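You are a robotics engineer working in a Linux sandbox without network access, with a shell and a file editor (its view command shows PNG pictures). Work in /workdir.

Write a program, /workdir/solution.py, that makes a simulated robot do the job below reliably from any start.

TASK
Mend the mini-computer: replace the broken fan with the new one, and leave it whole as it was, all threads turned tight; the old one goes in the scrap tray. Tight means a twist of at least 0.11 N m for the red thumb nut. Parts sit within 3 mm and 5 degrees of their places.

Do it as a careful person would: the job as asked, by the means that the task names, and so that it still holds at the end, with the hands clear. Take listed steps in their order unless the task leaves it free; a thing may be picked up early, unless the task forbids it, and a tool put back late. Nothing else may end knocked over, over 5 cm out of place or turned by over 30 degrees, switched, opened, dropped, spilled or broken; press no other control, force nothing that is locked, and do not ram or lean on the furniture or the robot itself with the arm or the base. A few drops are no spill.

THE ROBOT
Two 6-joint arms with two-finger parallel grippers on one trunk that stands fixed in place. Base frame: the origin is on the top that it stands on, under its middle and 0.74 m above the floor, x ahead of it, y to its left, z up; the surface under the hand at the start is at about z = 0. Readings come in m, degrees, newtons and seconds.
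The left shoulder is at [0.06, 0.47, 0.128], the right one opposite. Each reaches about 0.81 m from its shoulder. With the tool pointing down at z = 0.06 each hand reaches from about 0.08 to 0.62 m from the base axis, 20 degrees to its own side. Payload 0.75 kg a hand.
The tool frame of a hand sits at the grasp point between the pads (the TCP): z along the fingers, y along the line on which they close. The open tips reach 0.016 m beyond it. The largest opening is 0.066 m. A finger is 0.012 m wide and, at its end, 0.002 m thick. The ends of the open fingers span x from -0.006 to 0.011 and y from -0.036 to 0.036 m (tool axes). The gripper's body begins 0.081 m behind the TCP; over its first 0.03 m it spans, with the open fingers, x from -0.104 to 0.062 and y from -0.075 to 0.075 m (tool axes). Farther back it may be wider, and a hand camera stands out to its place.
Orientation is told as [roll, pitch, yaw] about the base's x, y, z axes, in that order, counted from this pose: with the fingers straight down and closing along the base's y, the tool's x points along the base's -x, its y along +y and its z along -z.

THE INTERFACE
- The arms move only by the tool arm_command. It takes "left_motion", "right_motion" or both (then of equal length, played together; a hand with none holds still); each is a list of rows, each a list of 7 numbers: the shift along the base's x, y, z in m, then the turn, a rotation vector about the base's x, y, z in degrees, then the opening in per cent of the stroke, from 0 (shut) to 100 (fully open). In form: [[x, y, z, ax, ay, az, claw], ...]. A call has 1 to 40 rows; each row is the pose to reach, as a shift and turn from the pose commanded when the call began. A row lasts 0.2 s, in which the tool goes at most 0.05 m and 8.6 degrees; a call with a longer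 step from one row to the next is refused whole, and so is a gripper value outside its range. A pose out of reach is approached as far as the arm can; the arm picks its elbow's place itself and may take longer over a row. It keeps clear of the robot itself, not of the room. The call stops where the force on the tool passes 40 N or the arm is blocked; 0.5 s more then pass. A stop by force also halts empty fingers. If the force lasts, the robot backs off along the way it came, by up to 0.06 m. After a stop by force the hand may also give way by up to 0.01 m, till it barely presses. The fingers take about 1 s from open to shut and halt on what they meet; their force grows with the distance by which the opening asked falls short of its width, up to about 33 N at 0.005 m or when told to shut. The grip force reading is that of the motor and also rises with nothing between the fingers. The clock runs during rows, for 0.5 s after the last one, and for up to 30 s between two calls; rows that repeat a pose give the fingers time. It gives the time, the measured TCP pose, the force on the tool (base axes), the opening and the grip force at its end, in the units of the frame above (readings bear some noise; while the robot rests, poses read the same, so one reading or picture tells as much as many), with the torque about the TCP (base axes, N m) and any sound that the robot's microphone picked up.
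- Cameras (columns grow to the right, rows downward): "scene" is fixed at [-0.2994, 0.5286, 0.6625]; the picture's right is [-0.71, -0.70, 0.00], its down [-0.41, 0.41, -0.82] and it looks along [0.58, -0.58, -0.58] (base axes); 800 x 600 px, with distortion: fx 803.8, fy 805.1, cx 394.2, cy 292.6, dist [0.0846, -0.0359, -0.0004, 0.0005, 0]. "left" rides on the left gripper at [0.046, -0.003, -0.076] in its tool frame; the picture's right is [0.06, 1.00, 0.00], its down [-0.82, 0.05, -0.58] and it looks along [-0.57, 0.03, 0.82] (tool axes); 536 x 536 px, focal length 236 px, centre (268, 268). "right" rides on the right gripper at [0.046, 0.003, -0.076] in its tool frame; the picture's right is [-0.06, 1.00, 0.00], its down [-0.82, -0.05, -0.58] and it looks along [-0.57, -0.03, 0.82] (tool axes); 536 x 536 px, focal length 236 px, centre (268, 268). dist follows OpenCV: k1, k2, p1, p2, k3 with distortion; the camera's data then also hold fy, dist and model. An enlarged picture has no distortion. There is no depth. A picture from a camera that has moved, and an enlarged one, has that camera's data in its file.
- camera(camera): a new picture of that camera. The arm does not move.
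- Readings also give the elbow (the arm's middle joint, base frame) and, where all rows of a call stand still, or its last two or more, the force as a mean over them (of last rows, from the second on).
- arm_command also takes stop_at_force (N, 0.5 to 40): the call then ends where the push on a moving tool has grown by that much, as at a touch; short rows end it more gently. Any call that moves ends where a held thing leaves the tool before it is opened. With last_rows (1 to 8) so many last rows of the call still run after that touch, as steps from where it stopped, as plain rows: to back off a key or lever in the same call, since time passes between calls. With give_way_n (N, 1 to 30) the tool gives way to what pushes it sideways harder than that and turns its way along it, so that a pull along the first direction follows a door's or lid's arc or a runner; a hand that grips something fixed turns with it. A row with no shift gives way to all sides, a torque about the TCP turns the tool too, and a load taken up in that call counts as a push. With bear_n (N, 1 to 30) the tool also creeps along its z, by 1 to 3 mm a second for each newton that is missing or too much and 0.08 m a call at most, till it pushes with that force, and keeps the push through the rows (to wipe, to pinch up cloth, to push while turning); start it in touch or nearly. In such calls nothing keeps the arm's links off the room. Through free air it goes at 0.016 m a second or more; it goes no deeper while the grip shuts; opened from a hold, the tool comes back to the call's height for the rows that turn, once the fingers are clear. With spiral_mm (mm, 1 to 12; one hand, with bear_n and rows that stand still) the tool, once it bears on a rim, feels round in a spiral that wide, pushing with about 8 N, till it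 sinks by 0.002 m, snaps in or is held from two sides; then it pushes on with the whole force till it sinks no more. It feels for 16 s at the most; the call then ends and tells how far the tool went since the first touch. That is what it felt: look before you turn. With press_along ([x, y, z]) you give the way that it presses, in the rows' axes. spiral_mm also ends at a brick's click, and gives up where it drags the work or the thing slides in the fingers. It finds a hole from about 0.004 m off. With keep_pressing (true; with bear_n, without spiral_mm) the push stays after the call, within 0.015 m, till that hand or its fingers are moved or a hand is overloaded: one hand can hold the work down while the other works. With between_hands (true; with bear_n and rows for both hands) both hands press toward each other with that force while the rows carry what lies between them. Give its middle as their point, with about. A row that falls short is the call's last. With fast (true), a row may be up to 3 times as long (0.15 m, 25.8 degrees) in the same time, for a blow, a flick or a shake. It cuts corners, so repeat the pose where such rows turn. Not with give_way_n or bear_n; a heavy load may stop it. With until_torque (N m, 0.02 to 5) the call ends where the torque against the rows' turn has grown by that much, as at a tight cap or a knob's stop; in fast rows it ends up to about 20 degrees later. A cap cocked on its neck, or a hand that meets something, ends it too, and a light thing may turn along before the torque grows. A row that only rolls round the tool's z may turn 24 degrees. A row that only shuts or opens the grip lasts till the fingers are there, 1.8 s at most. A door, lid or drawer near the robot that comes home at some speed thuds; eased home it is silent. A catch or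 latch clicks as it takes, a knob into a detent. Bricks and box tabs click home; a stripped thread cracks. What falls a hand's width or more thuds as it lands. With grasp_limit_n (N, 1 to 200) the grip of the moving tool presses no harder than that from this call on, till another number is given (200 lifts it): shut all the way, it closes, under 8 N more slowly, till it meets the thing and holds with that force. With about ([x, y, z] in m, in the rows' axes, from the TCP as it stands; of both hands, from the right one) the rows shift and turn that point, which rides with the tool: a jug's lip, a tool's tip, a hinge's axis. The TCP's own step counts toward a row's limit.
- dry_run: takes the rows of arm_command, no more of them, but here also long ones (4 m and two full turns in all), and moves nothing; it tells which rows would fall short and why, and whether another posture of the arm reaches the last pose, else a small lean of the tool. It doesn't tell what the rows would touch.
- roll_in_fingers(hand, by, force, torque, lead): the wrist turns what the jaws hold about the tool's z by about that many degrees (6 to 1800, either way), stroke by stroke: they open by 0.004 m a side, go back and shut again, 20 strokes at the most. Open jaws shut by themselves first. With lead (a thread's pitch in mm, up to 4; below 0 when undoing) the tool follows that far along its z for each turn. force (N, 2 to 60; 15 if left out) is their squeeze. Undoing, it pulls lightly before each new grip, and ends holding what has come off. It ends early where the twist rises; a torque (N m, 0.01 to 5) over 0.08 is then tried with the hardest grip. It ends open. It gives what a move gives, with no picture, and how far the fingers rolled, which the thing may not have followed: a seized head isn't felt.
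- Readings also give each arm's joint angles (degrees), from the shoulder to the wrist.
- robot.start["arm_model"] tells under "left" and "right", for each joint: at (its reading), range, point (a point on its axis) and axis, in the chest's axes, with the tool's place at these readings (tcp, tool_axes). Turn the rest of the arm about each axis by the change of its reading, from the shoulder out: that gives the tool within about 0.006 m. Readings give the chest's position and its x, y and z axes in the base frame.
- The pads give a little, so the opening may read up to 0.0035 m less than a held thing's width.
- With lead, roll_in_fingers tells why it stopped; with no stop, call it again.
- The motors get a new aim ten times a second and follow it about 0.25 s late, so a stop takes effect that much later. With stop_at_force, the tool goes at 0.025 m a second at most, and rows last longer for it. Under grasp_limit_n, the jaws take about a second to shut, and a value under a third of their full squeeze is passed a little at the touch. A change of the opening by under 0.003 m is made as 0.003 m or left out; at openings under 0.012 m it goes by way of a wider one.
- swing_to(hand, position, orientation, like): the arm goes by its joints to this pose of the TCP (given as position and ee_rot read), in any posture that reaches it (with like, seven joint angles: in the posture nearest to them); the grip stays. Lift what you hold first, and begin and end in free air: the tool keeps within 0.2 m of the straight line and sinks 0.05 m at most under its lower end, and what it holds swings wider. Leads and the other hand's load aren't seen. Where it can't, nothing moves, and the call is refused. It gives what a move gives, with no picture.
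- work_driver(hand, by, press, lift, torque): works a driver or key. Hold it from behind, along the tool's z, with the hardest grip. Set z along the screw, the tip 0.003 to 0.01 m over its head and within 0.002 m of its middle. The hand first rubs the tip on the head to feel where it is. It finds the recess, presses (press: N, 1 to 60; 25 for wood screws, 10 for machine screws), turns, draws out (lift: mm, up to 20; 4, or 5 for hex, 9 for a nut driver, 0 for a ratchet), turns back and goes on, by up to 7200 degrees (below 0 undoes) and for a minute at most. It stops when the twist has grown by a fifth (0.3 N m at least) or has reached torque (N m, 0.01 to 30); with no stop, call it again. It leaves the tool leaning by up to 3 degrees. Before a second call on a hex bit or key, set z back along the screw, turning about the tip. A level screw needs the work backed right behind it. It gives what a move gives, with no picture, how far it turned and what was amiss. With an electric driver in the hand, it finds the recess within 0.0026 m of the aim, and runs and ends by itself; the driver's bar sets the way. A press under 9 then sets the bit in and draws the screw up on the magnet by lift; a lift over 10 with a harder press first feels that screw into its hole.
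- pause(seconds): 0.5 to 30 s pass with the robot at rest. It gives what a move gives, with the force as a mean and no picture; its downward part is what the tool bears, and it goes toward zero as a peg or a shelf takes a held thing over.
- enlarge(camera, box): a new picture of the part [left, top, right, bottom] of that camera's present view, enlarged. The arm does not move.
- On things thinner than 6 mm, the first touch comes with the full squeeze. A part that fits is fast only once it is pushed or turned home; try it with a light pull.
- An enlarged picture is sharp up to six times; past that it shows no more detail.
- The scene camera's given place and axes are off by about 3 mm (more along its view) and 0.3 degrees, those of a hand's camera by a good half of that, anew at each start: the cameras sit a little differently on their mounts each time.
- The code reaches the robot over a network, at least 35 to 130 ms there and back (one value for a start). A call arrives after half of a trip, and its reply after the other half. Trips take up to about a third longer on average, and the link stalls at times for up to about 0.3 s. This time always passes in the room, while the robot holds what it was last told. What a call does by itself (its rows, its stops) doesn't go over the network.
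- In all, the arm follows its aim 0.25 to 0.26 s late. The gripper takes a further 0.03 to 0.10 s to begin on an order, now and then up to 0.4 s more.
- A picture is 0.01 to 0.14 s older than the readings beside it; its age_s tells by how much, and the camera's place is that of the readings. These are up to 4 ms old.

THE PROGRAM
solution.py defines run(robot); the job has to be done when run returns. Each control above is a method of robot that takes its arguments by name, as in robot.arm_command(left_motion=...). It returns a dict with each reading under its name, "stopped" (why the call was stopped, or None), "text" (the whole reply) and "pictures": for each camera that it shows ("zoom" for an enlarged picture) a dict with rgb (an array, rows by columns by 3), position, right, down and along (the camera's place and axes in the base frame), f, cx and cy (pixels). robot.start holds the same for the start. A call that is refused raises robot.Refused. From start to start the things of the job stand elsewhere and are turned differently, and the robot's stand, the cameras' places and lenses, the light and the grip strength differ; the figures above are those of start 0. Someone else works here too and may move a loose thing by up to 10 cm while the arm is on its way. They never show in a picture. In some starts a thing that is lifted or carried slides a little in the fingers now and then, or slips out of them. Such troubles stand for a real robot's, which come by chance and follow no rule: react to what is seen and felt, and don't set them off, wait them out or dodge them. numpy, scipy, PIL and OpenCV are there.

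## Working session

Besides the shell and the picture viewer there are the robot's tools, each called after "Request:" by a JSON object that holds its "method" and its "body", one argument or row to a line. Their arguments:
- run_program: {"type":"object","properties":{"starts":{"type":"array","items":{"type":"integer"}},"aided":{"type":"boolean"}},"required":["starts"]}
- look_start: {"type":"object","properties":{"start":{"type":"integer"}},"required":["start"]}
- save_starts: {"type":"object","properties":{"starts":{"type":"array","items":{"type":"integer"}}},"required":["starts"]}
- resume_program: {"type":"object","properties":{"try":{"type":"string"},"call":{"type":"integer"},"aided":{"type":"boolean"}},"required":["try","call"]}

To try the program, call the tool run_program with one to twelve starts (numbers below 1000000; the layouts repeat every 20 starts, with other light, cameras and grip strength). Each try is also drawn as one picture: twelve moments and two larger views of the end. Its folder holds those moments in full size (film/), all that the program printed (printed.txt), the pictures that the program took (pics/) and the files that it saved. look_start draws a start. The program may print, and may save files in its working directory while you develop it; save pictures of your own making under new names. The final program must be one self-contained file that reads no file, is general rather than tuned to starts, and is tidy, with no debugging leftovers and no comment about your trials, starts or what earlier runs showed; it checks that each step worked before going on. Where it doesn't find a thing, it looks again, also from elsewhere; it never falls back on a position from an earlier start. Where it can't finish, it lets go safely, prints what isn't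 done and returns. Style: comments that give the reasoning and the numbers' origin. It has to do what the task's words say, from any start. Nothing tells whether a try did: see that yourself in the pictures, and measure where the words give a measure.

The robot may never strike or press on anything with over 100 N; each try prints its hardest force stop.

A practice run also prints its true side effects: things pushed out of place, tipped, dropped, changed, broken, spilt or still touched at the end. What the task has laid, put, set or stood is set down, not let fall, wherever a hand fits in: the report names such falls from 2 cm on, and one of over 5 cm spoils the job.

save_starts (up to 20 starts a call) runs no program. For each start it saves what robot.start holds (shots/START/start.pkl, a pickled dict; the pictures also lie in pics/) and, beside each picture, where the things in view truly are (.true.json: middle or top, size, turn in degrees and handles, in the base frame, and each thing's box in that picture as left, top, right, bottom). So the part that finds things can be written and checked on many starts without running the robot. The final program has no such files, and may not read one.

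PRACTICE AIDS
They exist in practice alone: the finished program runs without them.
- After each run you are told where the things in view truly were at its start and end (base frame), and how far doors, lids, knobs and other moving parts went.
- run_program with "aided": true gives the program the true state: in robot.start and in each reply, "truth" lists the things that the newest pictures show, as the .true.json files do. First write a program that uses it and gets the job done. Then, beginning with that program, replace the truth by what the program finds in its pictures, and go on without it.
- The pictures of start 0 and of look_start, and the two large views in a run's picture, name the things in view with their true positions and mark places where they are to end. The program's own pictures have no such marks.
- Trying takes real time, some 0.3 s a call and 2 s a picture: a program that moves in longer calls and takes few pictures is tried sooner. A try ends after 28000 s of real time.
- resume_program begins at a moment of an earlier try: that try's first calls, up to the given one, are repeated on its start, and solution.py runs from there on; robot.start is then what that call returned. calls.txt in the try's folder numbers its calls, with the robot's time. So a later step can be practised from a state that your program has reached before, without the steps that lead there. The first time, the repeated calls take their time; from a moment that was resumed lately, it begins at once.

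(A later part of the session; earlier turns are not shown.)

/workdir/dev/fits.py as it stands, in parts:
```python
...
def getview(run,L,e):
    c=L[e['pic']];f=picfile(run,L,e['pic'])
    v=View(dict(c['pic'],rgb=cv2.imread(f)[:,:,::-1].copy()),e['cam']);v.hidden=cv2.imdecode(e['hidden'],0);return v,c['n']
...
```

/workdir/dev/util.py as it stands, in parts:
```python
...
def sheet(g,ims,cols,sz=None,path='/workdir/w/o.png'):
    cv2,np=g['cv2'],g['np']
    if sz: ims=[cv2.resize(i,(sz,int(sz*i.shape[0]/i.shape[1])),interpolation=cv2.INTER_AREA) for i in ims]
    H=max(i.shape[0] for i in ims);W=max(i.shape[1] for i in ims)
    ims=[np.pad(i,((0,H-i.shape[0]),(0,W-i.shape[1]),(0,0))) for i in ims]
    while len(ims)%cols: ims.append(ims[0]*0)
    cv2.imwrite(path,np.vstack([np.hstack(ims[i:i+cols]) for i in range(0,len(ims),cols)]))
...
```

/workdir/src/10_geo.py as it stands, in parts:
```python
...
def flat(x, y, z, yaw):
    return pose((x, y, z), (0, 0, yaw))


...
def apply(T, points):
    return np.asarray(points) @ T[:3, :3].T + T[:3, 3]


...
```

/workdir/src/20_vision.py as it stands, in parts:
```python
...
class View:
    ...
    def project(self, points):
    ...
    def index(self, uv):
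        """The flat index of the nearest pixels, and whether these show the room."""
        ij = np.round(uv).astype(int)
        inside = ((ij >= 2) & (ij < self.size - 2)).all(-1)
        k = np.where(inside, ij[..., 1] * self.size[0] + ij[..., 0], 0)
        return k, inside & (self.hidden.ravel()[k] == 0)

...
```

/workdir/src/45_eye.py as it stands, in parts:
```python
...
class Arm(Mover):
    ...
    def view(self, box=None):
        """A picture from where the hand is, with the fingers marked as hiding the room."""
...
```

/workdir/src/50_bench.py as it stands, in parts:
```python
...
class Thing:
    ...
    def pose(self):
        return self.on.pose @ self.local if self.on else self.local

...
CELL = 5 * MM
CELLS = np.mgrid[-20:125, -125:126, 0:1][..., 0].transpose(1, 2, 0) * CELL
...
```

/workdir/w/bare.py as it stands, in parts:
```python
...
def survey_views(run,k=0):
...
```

```bash
cd /workdir && cat src/70_job.py; cat dev/hook.py dev/exp_drop.py dev/build.py dev/sub.py
```

```text
# ---------------------------------------------------------------- the job

# One stroke of the wrist on a nut, in degrees.
STROKE_TURN = 160
# The task asks for 0.11 N m; the roll joint's friction makes the reading unsure by 0.04 N m.
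TIGHT = 0.15


class Repair(Handling):
    def __init__(self, robot):
        super().__init__(robot)
        self.case_was_at = None

    def look_around(self):
        self.survey()
        # The arm with more bare bench round it takes the case apart, as it has room for the parts.
        self.arms.sort(key=lambda arm: -self.bare[cells_from(arm) < 0.5].sum())
        self.case_was_at = self.case.pose

    def bring_case_within_reach(self):
        """Slide the closed case a little, if the arms can't work on it where it stands."""
        if self.arms[0].reaches(self.case.pose, 0.005) and all(self.arm_for(
                self.case.pose @ nut.seat) for nut in self.nuts):
            return
        self.survey()
        here, yaw = self.case.pose[:3, 3], yaw_of(self.case.pose)
        spare, way = self.spare_room(self.case, yaw), norm(CELLS - here, axis=-1)
        # The strokes on the nuts shift the case by up to 15 mm, which has to leave it within reach.
        beyond = np.max([np.min([cells_from(arm, apply(spun(yaw), nut.seat[:3, 3] * [1, 1, 0]))
                                 for arm in self.arms], 0) for nut in self.nuts], 0) - (REACH - 0.02)
        cost = way + 10 * np.maximum(beyond, 0) + np.min([
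            0.1 * i + 10 * np.maximum(cells_from(arm) - (REACH - 0.025), 0) for i, arm in enumerate(self.arms)], 0)
        for share in (1, 0.7, 0.4):
            cost[at_cells(spare, here + share * (CELLS - here)) <= min(at_cells(spare, here), 0) - CELL] = np.inf
        if way.ravel()[cost.argmin()] > 0.01:
            self.slide_case(flat(*CELLS.reshape(-1, 3)[cost.argmin()], yaw))

    def over_nut(self, nut, yaw):
        return pose(nut.pose[:3, 3]) @ nut.grasp(yaw)

    def stroke_yaw(self, arm, nut):
        """The tool's yaw in the middle of the least awkward stroke."""
        def cost(yaw):
            q = arm.solve(self.over_nut(nut, yaw))
            if q is None or abs(q[5]) > ROLL - 10 - STROKE_TURN / 2:
                return np.inf
            return sum(self.awkwardness(arm, self.over_nut(nut, yaw + STROKE_TURN * share), nut)
                       for share in (-0.5, -0.25, 0, 0.25, 0.5))

        return min(range(0, 360, 20), key=cost)

    def centre_on(self, arm, nut, yaw):
        """Put the roll axis on the nut's, or each stroke would drag the case about.
        Gives the nut's height over the lid as seen."""
        fit = locate(arm.view(CLOSE_UP), NUT_SHAPE, nut.pose, [2 * MM, 2 * MM, 2 * MM, 0.1, 0.1, 0.1])
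        if fit.match < NUT_SHAPE.least:
            self.give_up_on(arm, nut)
        self.shift_case(fit.pose[:3, 3] - nut.pose[:3, 3])
        arm.settle(self.over_nut(nut, yaw), 1.2 * MM, 0, 1.8 * MM)
        return fit.pose[2, 3] - nut.seat[2, 3] + THREAD

    def turn_nut(self, arm, nut, angle, **options):
        """Grip a nut and turn it. Gives how far the hand turned, and whether the twist stopped it."""
        self.shut_on(arm, nut)
        before = arm.joints[5]
        reply = arm.roll(angle, **options)
        turned = np.sign(angle) * abs(arm.joints[5] - before)
        top = nut.seat[2, 3]
        nut.local = levelled(nut.seat, np.clip(nut.local[2, 3] + PITCH * turned / 360, top - THREAD, top))
        return turned, "torque" in (reply["stopped"] or "")

    def turn_back(self, arm, nut, turned):
        arm.set_fingers(nut.width + 12 * MM)
        arm.roll(-turned)

    def arm_for_nut(self, nut):
        arm = self.arm_for(self.case.pose @ nut.seat)
        if not arm:
            raise Mishap("a nut is out of reach")
        return arm

    def come_over_nut(self, arm, nut, side):
        """Bring a hand over a nut on its stud, at one end of its stroke. Gives the tool's yaw."""
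        yaw = self.stroke_yaw(arm, nut) + side * STROKE_TURN / 2
        self.approach(arm, nut, lambda: inv(nut.pose) @ self.over_nut(nut, yaw))
        arm.settle(raised(self.over_nut(nut, yaw), 0.014), 2 * MM, height=3 * MM)
        arm.go(self.over_nut(nut, yaw), step=0.01)
        return yaw

    def unscrew(self, nut):
        self.survey()
        arm = self.arm_for_nut(nut)
        spot = self.spot(nut, arm, arm)
        if spot is None:
            raise Mishap("there is no room for a nut")
        yaw = self.come_over_nut(arm, nut, -1)
        # Once the nut is at the top of its thread, half a turn more makes sure that it is off.
        for _ in range(30):
            height = self.centre_on(arm, nut, yaw)
            at_top = nut.local[2, 3] > nut.seat[2, 3] - 1e-6
            if at_top and height < THREAD - 1.5 * MM:
                nut.local, at_top = raised(nut.seat, height - THREAD), False
            self.turn_nut(arm, nut, STROKE_TURN)
            if at_top:
                self.lift(arm, nut)
                self.set_down(arm, self.lying_at(nut, spot))
                return
            self.turn_back(arm, nut, STROKE_TURN)
        raise Mishap("a nut doesn't come off")

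    def remove(self, part):
        """Take a part off the case and lay it on the bench."""
        if part.on and self.lid.on:
            self.bring_case_within_reach()
        if part.on and part in self.nuts:
            self.unscrew(part)
        else:
            self.put_aside(part)

    def scrap(self, fan):
        def goals():
            return self.turned(fan, raised(self.tray.pose, TRAY_FLOOR))

        arm = self.make_ready(fan, goals()[0], False)
        self.take(arm, fan, goals(), bool(fan.on))
        goal = self.easiest(arm, fan, inv(arm.grip), goals())[1]
        self.travel(arm, raised(goal, 0.05) @ inv(arm.grip))
        self.look(arm, self.tray, 8 * MM)
        self.set_down(arm, goals())
        if apart(fan.pose, self.tray.pose) > 0.025:
            raise Missing(fan, "doesn't lie in the tray")
        fan.lay(inv(self.tray.pose) @ fan.pose, self.tray)

    def fetch(self, part):
        """Get a part into a hand that reaches its seat, once that is seen to be ready for it."""
        arm = self.make_ready(part, self.case.pose @ part.seat, True)
        goals = self.turned(part, self.case.pose @ part.seat)
        grasp = self.best_grasp(arm, part, goals, True)[1]
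        self.clear_for(arm)
        arm.set_fingers(STROKE)
        view = self.overlook(arm, self.easiest(arm, part, grasp, goals)[1] @ grasp)
        under = {self.duct: self.new_fan, self.lid: self.duct}.get(part)
        if under:
            self.check_seat(under, arm.view(box_round(view, under.pose[:3, 3], 0.05)))
        self.take(arm, part, self.turned(part, self.case.pose @ part.seat), True)
        return arm

    def fit(self, part):
        """Put a part in its place in the case, and see that it lies there."""
        if part.on:
            self.put_aside(part)
        arm = self.fetch(part)
        self.link.heard = ""
        T = self.enter(arm)
        if part is self.new_fan:
            # A push fit goes home under 30 N at the most, and is heard to snap.
            for depth in range(6, 31, 3):
                if "snap" in self.link.heard or arm.value("ft_force")[2] > 30:
                    break
                arm.go(raised(T, -depth * MM), free=False)
            part.fast = "snap" in self.link.heard
        part.lay(part.seat, self.case)
        self.let_go(arm)
        self.check_seat(part, arm.view() if part is self.lid else self.look(arm, self.case))
        if part is self.new_fan and not part.fast:
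            raise Mishap("the new fan didn't snap in")

    def screw_on(self, nut):
        self.bring_case_within_reach()
        if not nut.on:
            arm = self.fetch(nut)
            self.enter(arm)
            nut.lay(nut.seat, self.case)
            self.let_go(arm)
        arm = self.arm_for_nut(nut)
        yaw, stops = self.come_over_nut(arm, nut, 1), 0
        for stroke in range(30):
            height = self.centre_on(arm, nut, yaw)
            if stroke > 8 and height > THREAD - MM:
                nut.local = nut.seat
                arm.go(raised(arm.tool, 0.03))
                self.unscrew(nut)
                raise Mishap("a nut didn't catch its thread")
            # A stop comes 0.25 s late and the twist grows by 0.005 N m a degree, so the last turn is slow.
            low = min(height, nut.local[2, 3] - nut.seat[2, 3] + THREAD) < 0.8 * PITCH
            angle, pace = (STROKE_TURN / 2, 4) if low else (STROKE_TURN, 23)
            turned, tight = self.turn_nut(arm, nut, -angle, pace=pace, until_torque=TIGHT)
            # It counts as tight when it is down on the lid and has stood the twist in two grips running.
            stops = stops + 1 if tight and height < 1.5 * MM else 0
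            if stops == 2:
                nut.fast = True
                self.let_go(arm)
                return
            self.turn_back(arm, nut, turned)
        raise Mishap("a nut doesn't get tight")

    def open_steps(self):
        """The steps that are left to do, as far as is known, by name."""
        if self.case_was_at is None:
            return [("the whole repair", self.look_around)]
        steps, named = [], dict(zip(self.nuts, ("first nut", "second nut")))
        for part in (*self.nuts, self.lid, self.duct):
            if not self.new_fan.fast and (part.on or part.askew and self.old_fan.on is self.case):
                steps.append((f"taking off the {named.get(part, part.name)}", partial(self.remove, part)))
        if self.old_fan.on is not self.tray:
            steps.append(("scrapping the broken fan", partial(self.scrap, self.old_fan)))
        for part in (self.new_fan, self.duct, self.lid):
            if not (self.new_fan.fast and part.on):
                steps.append((f"fitting the {part.name}", partial(self.fit, part)))
        for nut in self.nuts:
            if not nut.fast:
                steps.append((f"tightening the {named[nut]}", partial(self.screw_on, nut)))
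        # The task lets a thing end up to 50 mm and 30 degrees from where it was; half is allowed here.
        strayed = gap(self.case_was_at, self.case.pose)
        if norm(strayed[:2]) > 0.025 or abs(strayed[5]) > 15:
            steps.append(("sliding the case back", partial(self.slide_case, self.case_was_at)))
        return steps

    def empty_hand(self, arm):
        """Set down what a hand carries, or let go of what it grips."""
        if arm.load:
            spot = self.spot(arm.load, arm, arm)
            if spot is None:
                raise Mishap(f"there is no room for the {arm.load.name}")
            self.set_down(arm, self.lying_at(arm.load, spot))
        elif arm.tool[2, 3] < 0.12:
            self.let_go(arm)

    def recover(self):
        for arm in self.arms:
            self.empty_hand(arm)
        self.survey()

    def withdraw(self, arm):
        """Leave with an empty hand. A load that finds no place is lowered where it is till it rests."""
        with suppress(Mishap, self.link.robot.Refused):
            if arm.load:
                self.empty_hand(arm)
        with suppress(Mishap, self.link.robot.Refused):
            if arm.load:
                height = (arm.tool @ arm.grip)[2, 3]
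                arm.lower(raised(arm.tool, -height), height, 5 * MM)
        with suppress(Mishap, self.link.robot.Refused):
            if arm.opening == 0:
                self.let_go(arm)
        with suppress(Mishap, self.link.robot.Refused):
            self.go_home(arm)


def run(robot):
    repair, mishaps, shaken = Repair(robot), 0, False
    for _ in range(80):
        steps = repair.open_steps()
        if not steps or mishaps > 14:
            break
        name, step = ("clearing up", repair.recover) if shaken else steps[0]
        try:
            step()
            shaken = False
        except (Mishap, robot.Refused) as mishap:
            print(f"While {name}: {mishap}.")
            mishaps, shaken = mishaps + 1, True
    for arm in repair.arms:
        repair.withdraw(arm)
    left = [name for name, _ in repair.open_steps()]
    print("Not done: " + ", ".join(left) + "." if left else "The fan is replaced.")
# ---- development hook (not part of the program)
import pickle,time,sys,traceback
np.set_printoptions(precision=2,suppress=True,linewidth=200)
LOG=[];_call=Link.call;_locate=locate;_run=run;_T0=time.time();_state=dict(n=0)
def _where():
    f=sys._getframe(2);n=[]
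    while f and f.f_code.co_name!='run':
        if f.f_code.co_name not in('<lambda>','send','drive','go','call','<listcomp>','_w'): n.append(f.f_code.co_name)
        f=f.f_back
    return '/'.join(n[::-1])
def _c(self,control,**k):
    _state['link']=self;_state['n']+=1
    try: r=_call(self,control,**k)
    except Exception as e:
        LOG.append(dict(kind='refused',control=control,args=k,where=_where(),why=str(e)));raise
    e=dict(kind='call',n=_state['n'],control=control,args=k,where=_where(),real=time.time()-_T0,r={a:b for a,b in r.items() if a not in('pictures','text','truth')},truth=r.get('truth'),
        text=[l for l in r.get('text','').split('\n') if not l.startswith(('left','right','chest','time','truth'))])
    if 'job' in _state: e['arms']={a.side:dict(command=a.command.copy(),lag=a.lag.copy(),error=a.error.value.copy(),grip=a.grip.copy(),load=a.load and a.load.name) for a in _state['job'].arms}
    for p in r.get('pictures',{}).values():
        p['id']=len(LOG);e['pic']={a:b for a,b in p.items() if a!='rgb'}
    LOG.append(e);return r
Link.call=_c
def locate(view,shape,guess,doubt):
    t=time.time();f=_locate(view,shape,guess,doubt)
    LOG.append(dict(kind='fit',where=_where(),pic=view.data.get('id'),cam=view.pose.copy(),hidden=cv2.imencode('.png',view.hidden)[1],shape=[k for k,v in globals().items() if v is shape][0],guess=guess.copy(),doubt=np.array(doubt),pose=f.pose.copy(),match=f.match,shown=f.shown,spread=f.spread,t=time.time()-t))
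    return f
_la=locate_askew
def locate_askew(view,shape,point,radius):
    t=time.time();n=len(LOG);f=_la(view,shape,point,radius);del LOG[n:]
    LOG.append(dict(kind='fit',askew=(point,radius),where=_where()+'/ASKEW',pic=view.data.get('id'),cam=view.pose.copy(),hidden=cv2.imencode('.png',view.hidden)[1],shape=[k for k,v in globals().items() if v is shape][0],guess=pose(point),doubt=None,pose=f.pose.copy(),match=f.match,shown=f.shown,spread=f.spread,t=time.time()-t))
    return f
_ch=Handling.choose
def _c2(self,part,goals_of,square):
    t=time.time();r=_ch(self,part,goals_of,square);LOG.append(dict(kind='note',where=_where(),text='choose %s sq%d -> %.2f %s (%.1f s)'%(part.name,square,r[0],r[1] and r[1].side,time.time()-t)));return r
Handling.choose=_c2
_drive=Mover.drive
def _w(self,q,*a,**k):
    q0,lag=self.joints,self.lag.copy();r=_drive(self,q,*a,**k)
    LOG.append(dict(kind='drive',side=self.side,where=_where(),q0=q0,q=q,q1=self.joints,lag=lag,T0=self.chain.forward(q0),T=self.chain.forward(q),T1=self.read,free=k.get('free',True)));return r
Mover.drive=_w
_init=Repair.__init__
def _i(self,robot): _init(self,robot);_state['job']=self;LOG.append(dict(kind='init',mount={a.side:a.mount for a in self.arms},start={k:v for k,v in robot.start.items() if k!='pictures'}))
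Repair.__init__=_i
_mi=Mishap.__init__
def _m(self,*a): _mi(self,*a);LOG.append(dict(kind='mishap',why=str(a),where=_where()))
Mishap.__init__=_m
_sv=Sight.survey
def _s(self): _sv(self);LOG.append(dict(kind='map',bare=np.packbits(self.bare),strange=np.packbits(self.strange),poses={t.name+str(i):t.pose.copy() for i,t in enumerate(self.things)}))
Sight.survey=_s
def run(robot):
    try: _run(robot)
    finally:
        pickle.dump(LOG,open('log.pkl','wb'));print('real %.0f s, fits %.0f s'%(time.time()-_T0,sum(e['t'] for e in LOG if e['kind']=='fit')))
# ---- injected drops (development only)
import zlib
def tr(reply,name): return [(np.round(np.array(t['centre'])*1e3).astype(int).tolist(),t['yaw'],t['tilt']) for t in reply.get('truth') or [] if 'centre' in t and name in t['name']]
_drive2=Mover.drive;_lift=Handling.lift;DROP=dict(left=None,count=0,seen={})
def lift2(self,arm,part):
    rng=DROP['rng'];key=(id(part),bool(part.on));DROP['left']=None
    if key not in DROP['seen'] and not part.askew:
        DROP['seen'][key]=1
        if rng.random()<CHANCE[part.name.split()[-1]] and DROP['count']<MAXDROPS: DROP['left']=int(rng.choice([1,2,2,3,3,4]))
    return _lift(self,arm,part)
Handling.lift=lift2
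def drive3(self,q,*a,**k):
    if self.load and DROP['left'] is not None:
        if DROP['left']==0:
            DROP['left']=None;DROP['count']+=1;share=DROP['rng'].uniform(.1,1);q0=self.joints
            _drive2(self,q0+share*(q-q0),*a,**k);part=self.load;T=self.tool@self.grip
            # the fingers open while the arm goes on a little
            self.opening=min(part.width+.008,STROKE);Mover.send(self,[self.command]*2);self.opening=0
            self.link.call('pause',seconds=.5)
            msg='DROP %s at %s n%d'%(part.name,np.round(T[:3,3]*1e3),_state['n']);print(msg);LOG.append(dict(kind='note',where='drop',text=msg))
            self.go(raised(self.tool,.02));self.send([self.command]*5)
        else: DROP['left']-=1
    return _drive2(self,q,*a,**k)
Mover.drive=drive3
_note=Sight.note
def note2(self,part,T):
    _note(self,part,T);msg='NOTED %s c%s tilt %.0f on %s askew %s | true %s n%d'%(part.name,np.round(apply(T,[0,0,part.shape.top/2])*1e3),tilt_of(T),part.on and part.on.name,part.askew,tr(self.link.reading,part.name.split()[-1] if 'fan' not in part.name else part.name),_state['n']);print(msg);LOG.append(dict(kind='note',where='note',text=msg))
Sight.note=note2
CHANCE=dict(nut=.3,lid=.35,duct=.35,fan=.8);MAXDROPS=4
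def _run(robot):
    DROP['rng']=np.random.default_rng(zlib.crc32(robot.start['pictures']['scene']['rgb'].tobytes()))
    repair,mishaps,shaken=Repair(robot),0,False
    for _ in range(80):
        steps=repair.open_steps()
        if not steps or mishaps>14+DROP['count'] or time.time()-_T0>4200: break
        name,step=('clearing up',repair.recover) if shaken else steps[0]
        try: step();shaken=False
        except (Mishap,robot.Refused) as mishap:
            print(f"While {name}: {mishap}. n{_state['n']}");mishaps,shaken=mishaps+1,True
    for arm in repair.arms: repair.withdraw(arm)
    left=[name for name,_ in repair.open_steps()]
    print("Not done: "+", ".join(left)+"." if left else "The fan is replaced.")
"""build.py [extra files...]: concatenates src into solution.py, then the extras"""
import glob,sys
s=''.join(open(f).read() for f in sorted(glob.glob('/workdir/src/*.py')))
for f in sys.argv[1:]: s+='\n'+open(f).read()
open('/workdir/solution.py','w').write(s);compile(s,'solution.py','exec');print(len(s.split('\n')),'lines')
def sub(p,*pairs):
    p='/workdir/src/'+p;s=open(p).read()
    for a,b in pairs:
        assert s.count(a)==1,(p,a,s.count(a))
        s=s.replace(a,b)
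    open(p,'w').write(s)
```

```bash
cd /workdir && cat w/bare.py w/maps.py w/nuth.py dev/fits.py; ls; ls tries 2>/dev/null | tail -40
```

```text
import sys;sys.path.insert(0,'/workdir/dev')
from fits import *
load_src(G,'55');globals().update({k:v for k,v in G.items() if k[:2]!='__'})
def survey_views(run,k=0):
    L=load(run);mount=[e for e in L if e['kind']=='init'][0]['mount'];ii=[i for i,e in enumerate(L) if e['kind']=='call' and e['control']=='camera' and e['args']['camera']=='scene' and e['where'].endswith('survey')]
    if k>=len(ii): return None
    i=ii[k];V=[]
    for j in [j for j in range(i,i+8) if L[j]['kind']=='call'][:3]:
        e=L[j];c=e['args']['camera'];p=dict(e['pic'],rgb=cv2.imread(picfile(run,L,j))[:,:,::-1].copy())
        if c=='scene': V.append(View(p));continue
        rd=[x['r'] for x in L[:j] if x['kind']=='call' and 'left_position' in x['r']][-1];T=readpose(G,rd,c);v=View(p,T@mount[c])
        for b in finger_bodies(rd[c+'_grip_width']): v.hide(apply(T,b))
        V.append(v)
    return V,L
if __name__=='__main__':
    ims=[]
    for run in sys.argv[1:]:
        for v in survey_views(run)[0]:
            light=np.log(cv2.GaussianBlur(v.smooth,(0,0),1.2)).mean(-1);steep=np.hypot(*(cv2.Sobel(light,-1,*d)/8 for d in((1,0),(0,1))))
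            even=cv2.erode(((steep<0.016)&(v.hidden==0)).astype(np.uint8),np.ones((3,3)));lab=cv2.connectedComponents(even,connectivity=4)[1]
            col=np.random.default_rng(0).uniform(0,70,(lab.max()+1,3));col[0]=0;im=draw(G,v,[]);ims.append(cv2.resize((im*.72+col[lab]).astype(np.uint8),(500,400)))
    sheet(G,ims,3)
import sys;sys.path.insert(0,'/workdir/dev')
from fits import *
load_src(G,'55');globals().update(G)
ims=[];K=2
def px(p): return (int((125-p[1]/CELL)*K),int((124-p[0]/CELL+15)*K))
for run in sys.argv[1:]:
    run,k=(run.split(':')+['0'])[:2];L=load(run);M=[e for e in L if e['kind']=='map'];m=M[min(int(k),len(M)-1)];sh=CELLS.shape[:2]
    b,s=(np.unpackbits(m[x])[:sh[0]*sh[1]].reshape(sh)>0 for x in('bare','strange'))
    im=np.zeros(sh+(3,),np.uint8)+np.uint8(90);im[b]=(230,230,230);im[s]=(60,60,160)
    im=cv2.resize(np.pad(im[::-1,::-1],((15,0),(0,0),(0,0))),None,fx=K,fy=K,interpolation=0);seen={}
    for e in L[:400]:
        for t in (e.get('truth') or []) if e['kind']=='call' else []:
            if 'centre' in t: seen.setdefault((t['name'],tuple(np.round(np.array(t['centre'])*20)) if 'drive' in t['name'] else 0),t)
    for t in seen.values():
        c=apply(flat(*t['centre'],t['yaw']),np.array([[1,1,0],[1,-1,0],[-1,-1,0],[-1,1,0]])*t['size']/2);h=t['centre'][2]+t['size'][2]/2
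        cv2.polylines(im,[np.array([px(p) for p in c])],True,(0,255,255) if h>.2 else (0,255,0) if h>.065 else (255,120,0),1)
    cv2.putText(im,run[-6:],(4,14),0,.45,(0,255,255));ims.append(im)
sheet(G,ims,3)
import sys;sys.path.insert(0,'/workdir/dev')
from fits import *
for d in sorted(glob.glob('/workdir/runs/%s_*'%sys.argv[1])):
    run=d.split('/')[-1]
    try: L=load(run)
    except Exception: continue
    groups=[];last=None
    for i,e in enumerate(L):
        if e['kind']=='fit' and e['where'].endswith('centre_on'):
            tr=[t for t in L[e['pic']].get('truth') or [] if 'nut' in t['name'] and 'centre' in t]
            if not tr: continue
            t=min(tr,key=lambda t:norm(np.array(t['centre'])-e['pose'][:3,3]));key=('U' if 'unscrew' in e['where'] else 'S',tuple(np.round(e['pose'][:2,3]/.05)))
            if last is None or i-last>60: groups.append([key[0]])
            last=i;groups[-1].append(e['pose'][2,3]*1e3-(t['centre'][2]*1e3-7))
    print(run,' | '.join('%s n%d %.1f±%.1f'%(g[0],len(g)-1,np.mean(g[1:]),np.std(g[1:])) for g in groups))
"""fits.py run cols size fit-indices...: draws fits"""
import sys;sys.path.insert(0,'/workdir/dev')
from log import *
def picfile(run,L,i):
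    fs=sorted([f for f in glob.glob(f'/workdir/runs/{run}'+'/pics/*.png') if not f.split('/')[-1].startswith('000_')],key=lambda f:int(f.split('/')[-1].split('_')[0]))
    return fs[sum('pic' in x and x['kind']=='call' for x in L[:i])]
def getview(run,L,e):
    c=L[e['pic']];f=picfile(run,L,e['pic'])
    v=View(dict(c['pic'],rgb=cv2.imread(f)[:,:,::-1].copy()),e['cam']);v.hidden=cv2.imdecode(e['hidden'],0);return v,c['n']
if __name__=='__main__':
    run=sys.argv[1];L=load(run);ims=[];sz=int(sys.argv[3]);crop='-c' in sys.argv
    for i in [x for x in sys.argv[4:] if x[0]!='-']:
        e=L[int(i)];v,n=getview(run,L,e);E=G[e['shape']].edges
        k=2 if crop else 1
        im=draw(G,v,[(E,e['pose'])],k)
        if crop:
            uv=v.crossing(E,e['pose'])[1]*k;c=(uv.max(0)+uv.min(0))/2;h=int(max((uv.max(0)-uv.min(0)).max()*.65,80));im=cv2.getRectSubPix(im,(2*h,2*h),tuple(map(float,c)))
        im=cv2.resize(im,(sz,int(sz*im.shape[0]/im.shape[1])),interpolation=cv2.INTER_AREA);cv2.putText(im,f"#{i} n{n} m{e['match']:.2f}",(4,14),0,.45,(0,255,255));ims.append(im)
    sheet(G,ims,int(sys.argv[2]))
dev
pics
runs
shots
solution.py
src
start0
w
```

```bash
cd /workdir && export OMP_NUM_THREADS=1 OPENBLAS_NUM_THREADS=1 && cat dev/log.py | head -60; python3 w/nuth.py 027; python3 - <<'E'
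import sys;sys.path.insert(0,'/workdir/w');sys.path.insert(0,'/workdir/dev')
from bare import *
ims=[]
for s in range(200,212):
    v=survey_views('027_start%d'%s)[0][0];ims.append(cv2.resize(v.data['rgb'][:,:,::-1],(480,360),interpolation=cv2.INTER_AREA))
sheet(G,ims,4)
E
```

```text
"""log.py run [from [to]] [-v]: prints a run's log"""
import sys;sys.path.insert(0,'/workdir/dev')
from util import *
load_src(globals(),'25');G=globals()
def load(run): return pickle.load(open(f'/workdir/runs/{run}/log.pkl','rb'))
def short(w): return '/'.join(w.split('/')[-4:])
def P(T): return '(%.1f %.1f %.1f y%.1f t%.1f)'%(*(T[:3,3]*1e3),yaw_of(T),min(tilt_of(T),180-tilt_of(T)))
if __name__=='__main__':
    a=[x for x in sys.argv[1:] if x[0]!='-'];L=load(a[0]);lo=int(a[1]) if len(a)>1 else 0;hi=int(a[2]) if len(a)>2 else 10**6;n=0;last=None
    brief='-b' in sys.argv;fits='-f' in sys.argv
    for i,e in enumerate(L):
        if e['kind']=='call': n=e['n']
        if not lo<=n<=hi: continue
        if e['kind']=='call':
            top=e['where'].split('/')[0];r=e['r']
            if brief or fits:
                w='/'.join(e['where'].split('/')[:2])
                if brief and w!=last and not w.startswith(('unscrew/turn','unscrew/centre','screw_on/turn','screw_on/centre')): print(n,'t%.0f'%r.get('time_s',0),w)
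                last=w
                if r.get('stopped') and 'until_torque' not in e['args']: print(n,'STOP',r['stopped'])
                continue
            if e['control'] in('camera','enlarge'): continue
            h=e['args'].get('hand') or ('left' if 'left_motion' in e['args'] else 'right');T=readpose(G,r,h);rows=e['args'].get(h+'_motion')
            print(n,'t%.0f'%r['time_s'],short(e['where'])[-34:],h[0],len(rows) if rows else e['control'],P(T@FINGERS_DOWN),'F',np.round(r[h+'_ft_force']).astype(int).tolist(),'Tz %.2f'%r[h+'_torque'][2],'w%.1f'%(r[h+'_grip_width']*1e3),r['stopped'] or '',r.get('heard') or '',e['text'] if '-v' in sys.argv else '')
        elif e['kind']=='fit' and not brief:
            d=gap(e['guess'],e['pose']);print('  ',n,'fit#%d'%i,short(e['where'])[-26:],e['shape'][:-6],P(e['pose']),'d',np.round(d*[1e3,1e3,1e3,1,1,1],1).tolist(),'m%.2f s%.2f'%(e['match'],e['shown']))
        elif e['kind']=='note': print('  ',n,'NOTE',short(e['where']),e['text'])
        elif e['kind'] in('mishap','refused'): print('  ',n,e['kind'].upper(),e['where'],e['why'][:200])
027_start200 U n16 -1.0±0.3
027_start201 U n16 -0.2±0.3 | U n16 -0.4±0.3 | S n17 -0.1±0.2 | S n20 -1.0±0.3
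027_start202 U n16 -0.8±0.3 | U n16 -0.2±0.4 | S n20 -1.4±0.3 | S n19 -1.0±0.4
027_start203 U n16 -0.5±0.3 | U n16 -0.3±0.3
027_start204 U n16 -0.2±0.3 | U n16 0.2±0.3 | S n19 -0.6±0.3 | S n20 -1.3±0.3
027_start205 U n16 0.2±0.4 | U n16 -0.6±0.3
027_start206 U n16 -0.4±0.3 | U n16 0.2±0.3 | S n18 -0.4±0.3 | S n17 -0.1±0.4
027_start207 U n16 -0.3±0.5 | U n16 -0.2±0.3 | S n17 -0.1±0.3 | S n19 -1.0±0.4
027_start208 U n31 -1.6±0.3 | U n31 -1.5±0.3
027_start209 U n16 0.0±0.3
027_start210 U n16 -0.1±0.3 | U n16 -0.1±0.3 | S n18 -0.4±0.3 | S n19 -1.0±0.3
027_start211 U n16 -0.4±0.3 | U n16 -0.6±0.3 | S n19 -0.7±0.3
```

View /workdir/w/o.png

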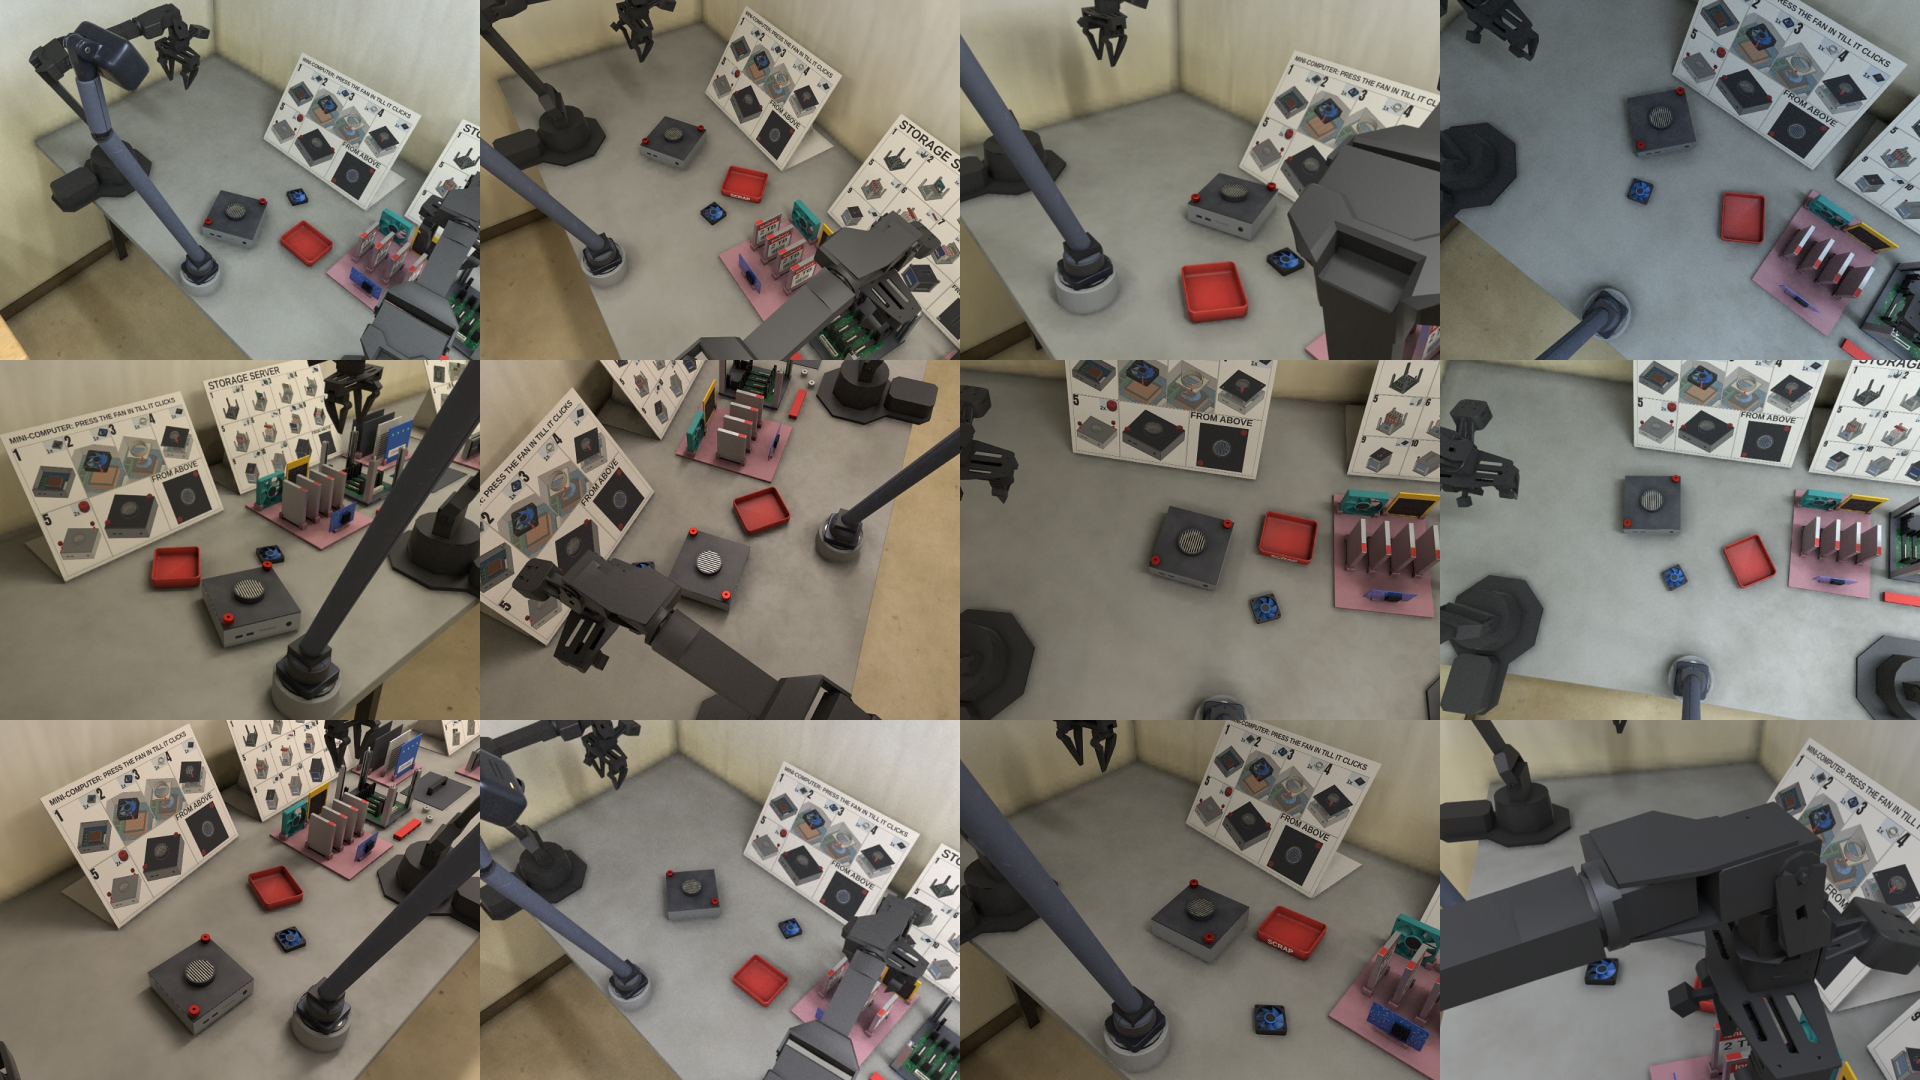

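```bash
cd /workdir && export OMP_NUM_THREADS=1 OPENBLAS_NUM_THREADS=1 && ls runs | tr '\n' ' ' | tail -c 900; cat > w/bare2.py <<'E'
import sys;sys.path.insert(0,'/workdir/w');sys.path.insert(0,'/workdir/dev')
from bare import *
def bare_cells(view):
    light=np.log(cv2.GaussianBlur(view.smooth,(0,0),1.2))
    steep=np.hypot(*(cv2.Sobel(light.mean(-1),-1,*d)/8 for d in((1,0),(0,1))))
    even=cv2.erode(((steep<0.016)&(view.hidden==0)).astype(np.uint8),np.ones((3,3)))
    k,seen=view.index(view.project(CELLS))
    eye=view.pose[:3,3]
    seen&=norm(CELLS-eye,axis=-1)<2.6*eye[2]
    patch=cv2.connectedComponents(even,connectivity=4)[1].ravel()[k]*seen
    size=np.bincount(patch.ravel(),minlength=2);size[0]=0
    colour=np.array([np.bincount(patch.ravel(),c,2) for c in light.reshape(-1,3)[k.ravel()].T]).T/np.maximum(size,1)[:,None]
    off=colour-colour[size.argmax()]
    return ((size>200)&(abs(off.mean(1))<0.2)&(np.ptp(off,axis=1)<0.07))[patch]
K=2
def px(p): return (int((125-p[1]/CELL)*K),int((124-p[0]/CELL+15)*K))
def things(L):
    seen={}
    for e in L[:400]:
        for t in (e.get('truth') or []) if e['kind']=='call' else []:
            if 'centre' in t: seen.setdefault((t['name'],tuple(np.round(np.array(t['centre'])*20)) if 'drive' in t['name'] else 0),t)
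    return list(seen.values())
def maps(run,n):
    V,L=survey_views(run);b0=np.any([bare_cells(v) for v in V],0);b=b0.copy()
    ov=[e for e in L if e['kind']=='fit' and e['where'].endswith('overlook/look')];done=set()
    for e in ov:
        if e['pic'] in done or len(done)>=n: continue
        done.add(e['pic']);b|=bare_cells(getview(run,L,e)[0])
    return b0,b,L
if __name__=='__main__':
    ims=[]
    for run in sys.argv[2:]:
        b0,b,L=maps(run,int(sys.argv[1]));sh=b.shape
        im=np.zeros(sh+(3,),np.uint8)+np.uint8((60,60,160));im[b]=(170,230,170);im[b0]=(230,230,230)
        im=cv2.resize(np.pad(im[::-1,::-1],((15,0),(0,0),(0,0))),None,fx=K,fy=K,interpolation=0)
        for t in things(L):
            c=apply(flat(*t['centre'],t['yaw']),np.array([[1,1,0],[1,-1,0],[-1,-1,0],[-1,1,0]])*t['size']/2);h=t['centre'][2]+t['size'][2]/2
            cv2.polylines(im,[np.array([px(p) for p in c])],True,(0,255,255) if h>.2 else (0,160,0) if h>.065 else (255,120,0),1)
        cv2.putText(im,run[-6:],(4,14),0,.45,(0,255,255));ims.append(im)
    sheet(G,ims,4)
E
python3 w/bare2.py 30 027_start{200..211}
```

```text
rt0 006_start0 007_start0 008_start0 009_start0 010_start0 011_start0 012_start0 012_start1 013_start1 014_start19 014_start5 015_start19 016_start19 017_start0 017_start5 017_start7 018_start0 018_start5 018_start7 019_start0 019_start3 019_start5 019_start7 020_start0 020_start3 020_start5 020_start7 021_start3 021_start5 022_start1 022_start11 022_start13 022_start15 022_start17 022_start18 022_start19 022_start2 022_start4 022_start6 022_start8 022_start9 023_start0 023_start13 023_start18 023_start4 024_start1 024_start19 024_start9 025_start102 025_start103 025_start105 025_start107 025_start110 025_start111 025_start112 025_start114 025_start115 025_start116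 025_start117 025_start119 026_start1 026_start3 026_start5 026_start9 027_start200 027_start201 027_start202 027_start203 027_start204 027_start205 027_start206 027_start207 027_start208 027_start209 027_start210 027_start211 
```

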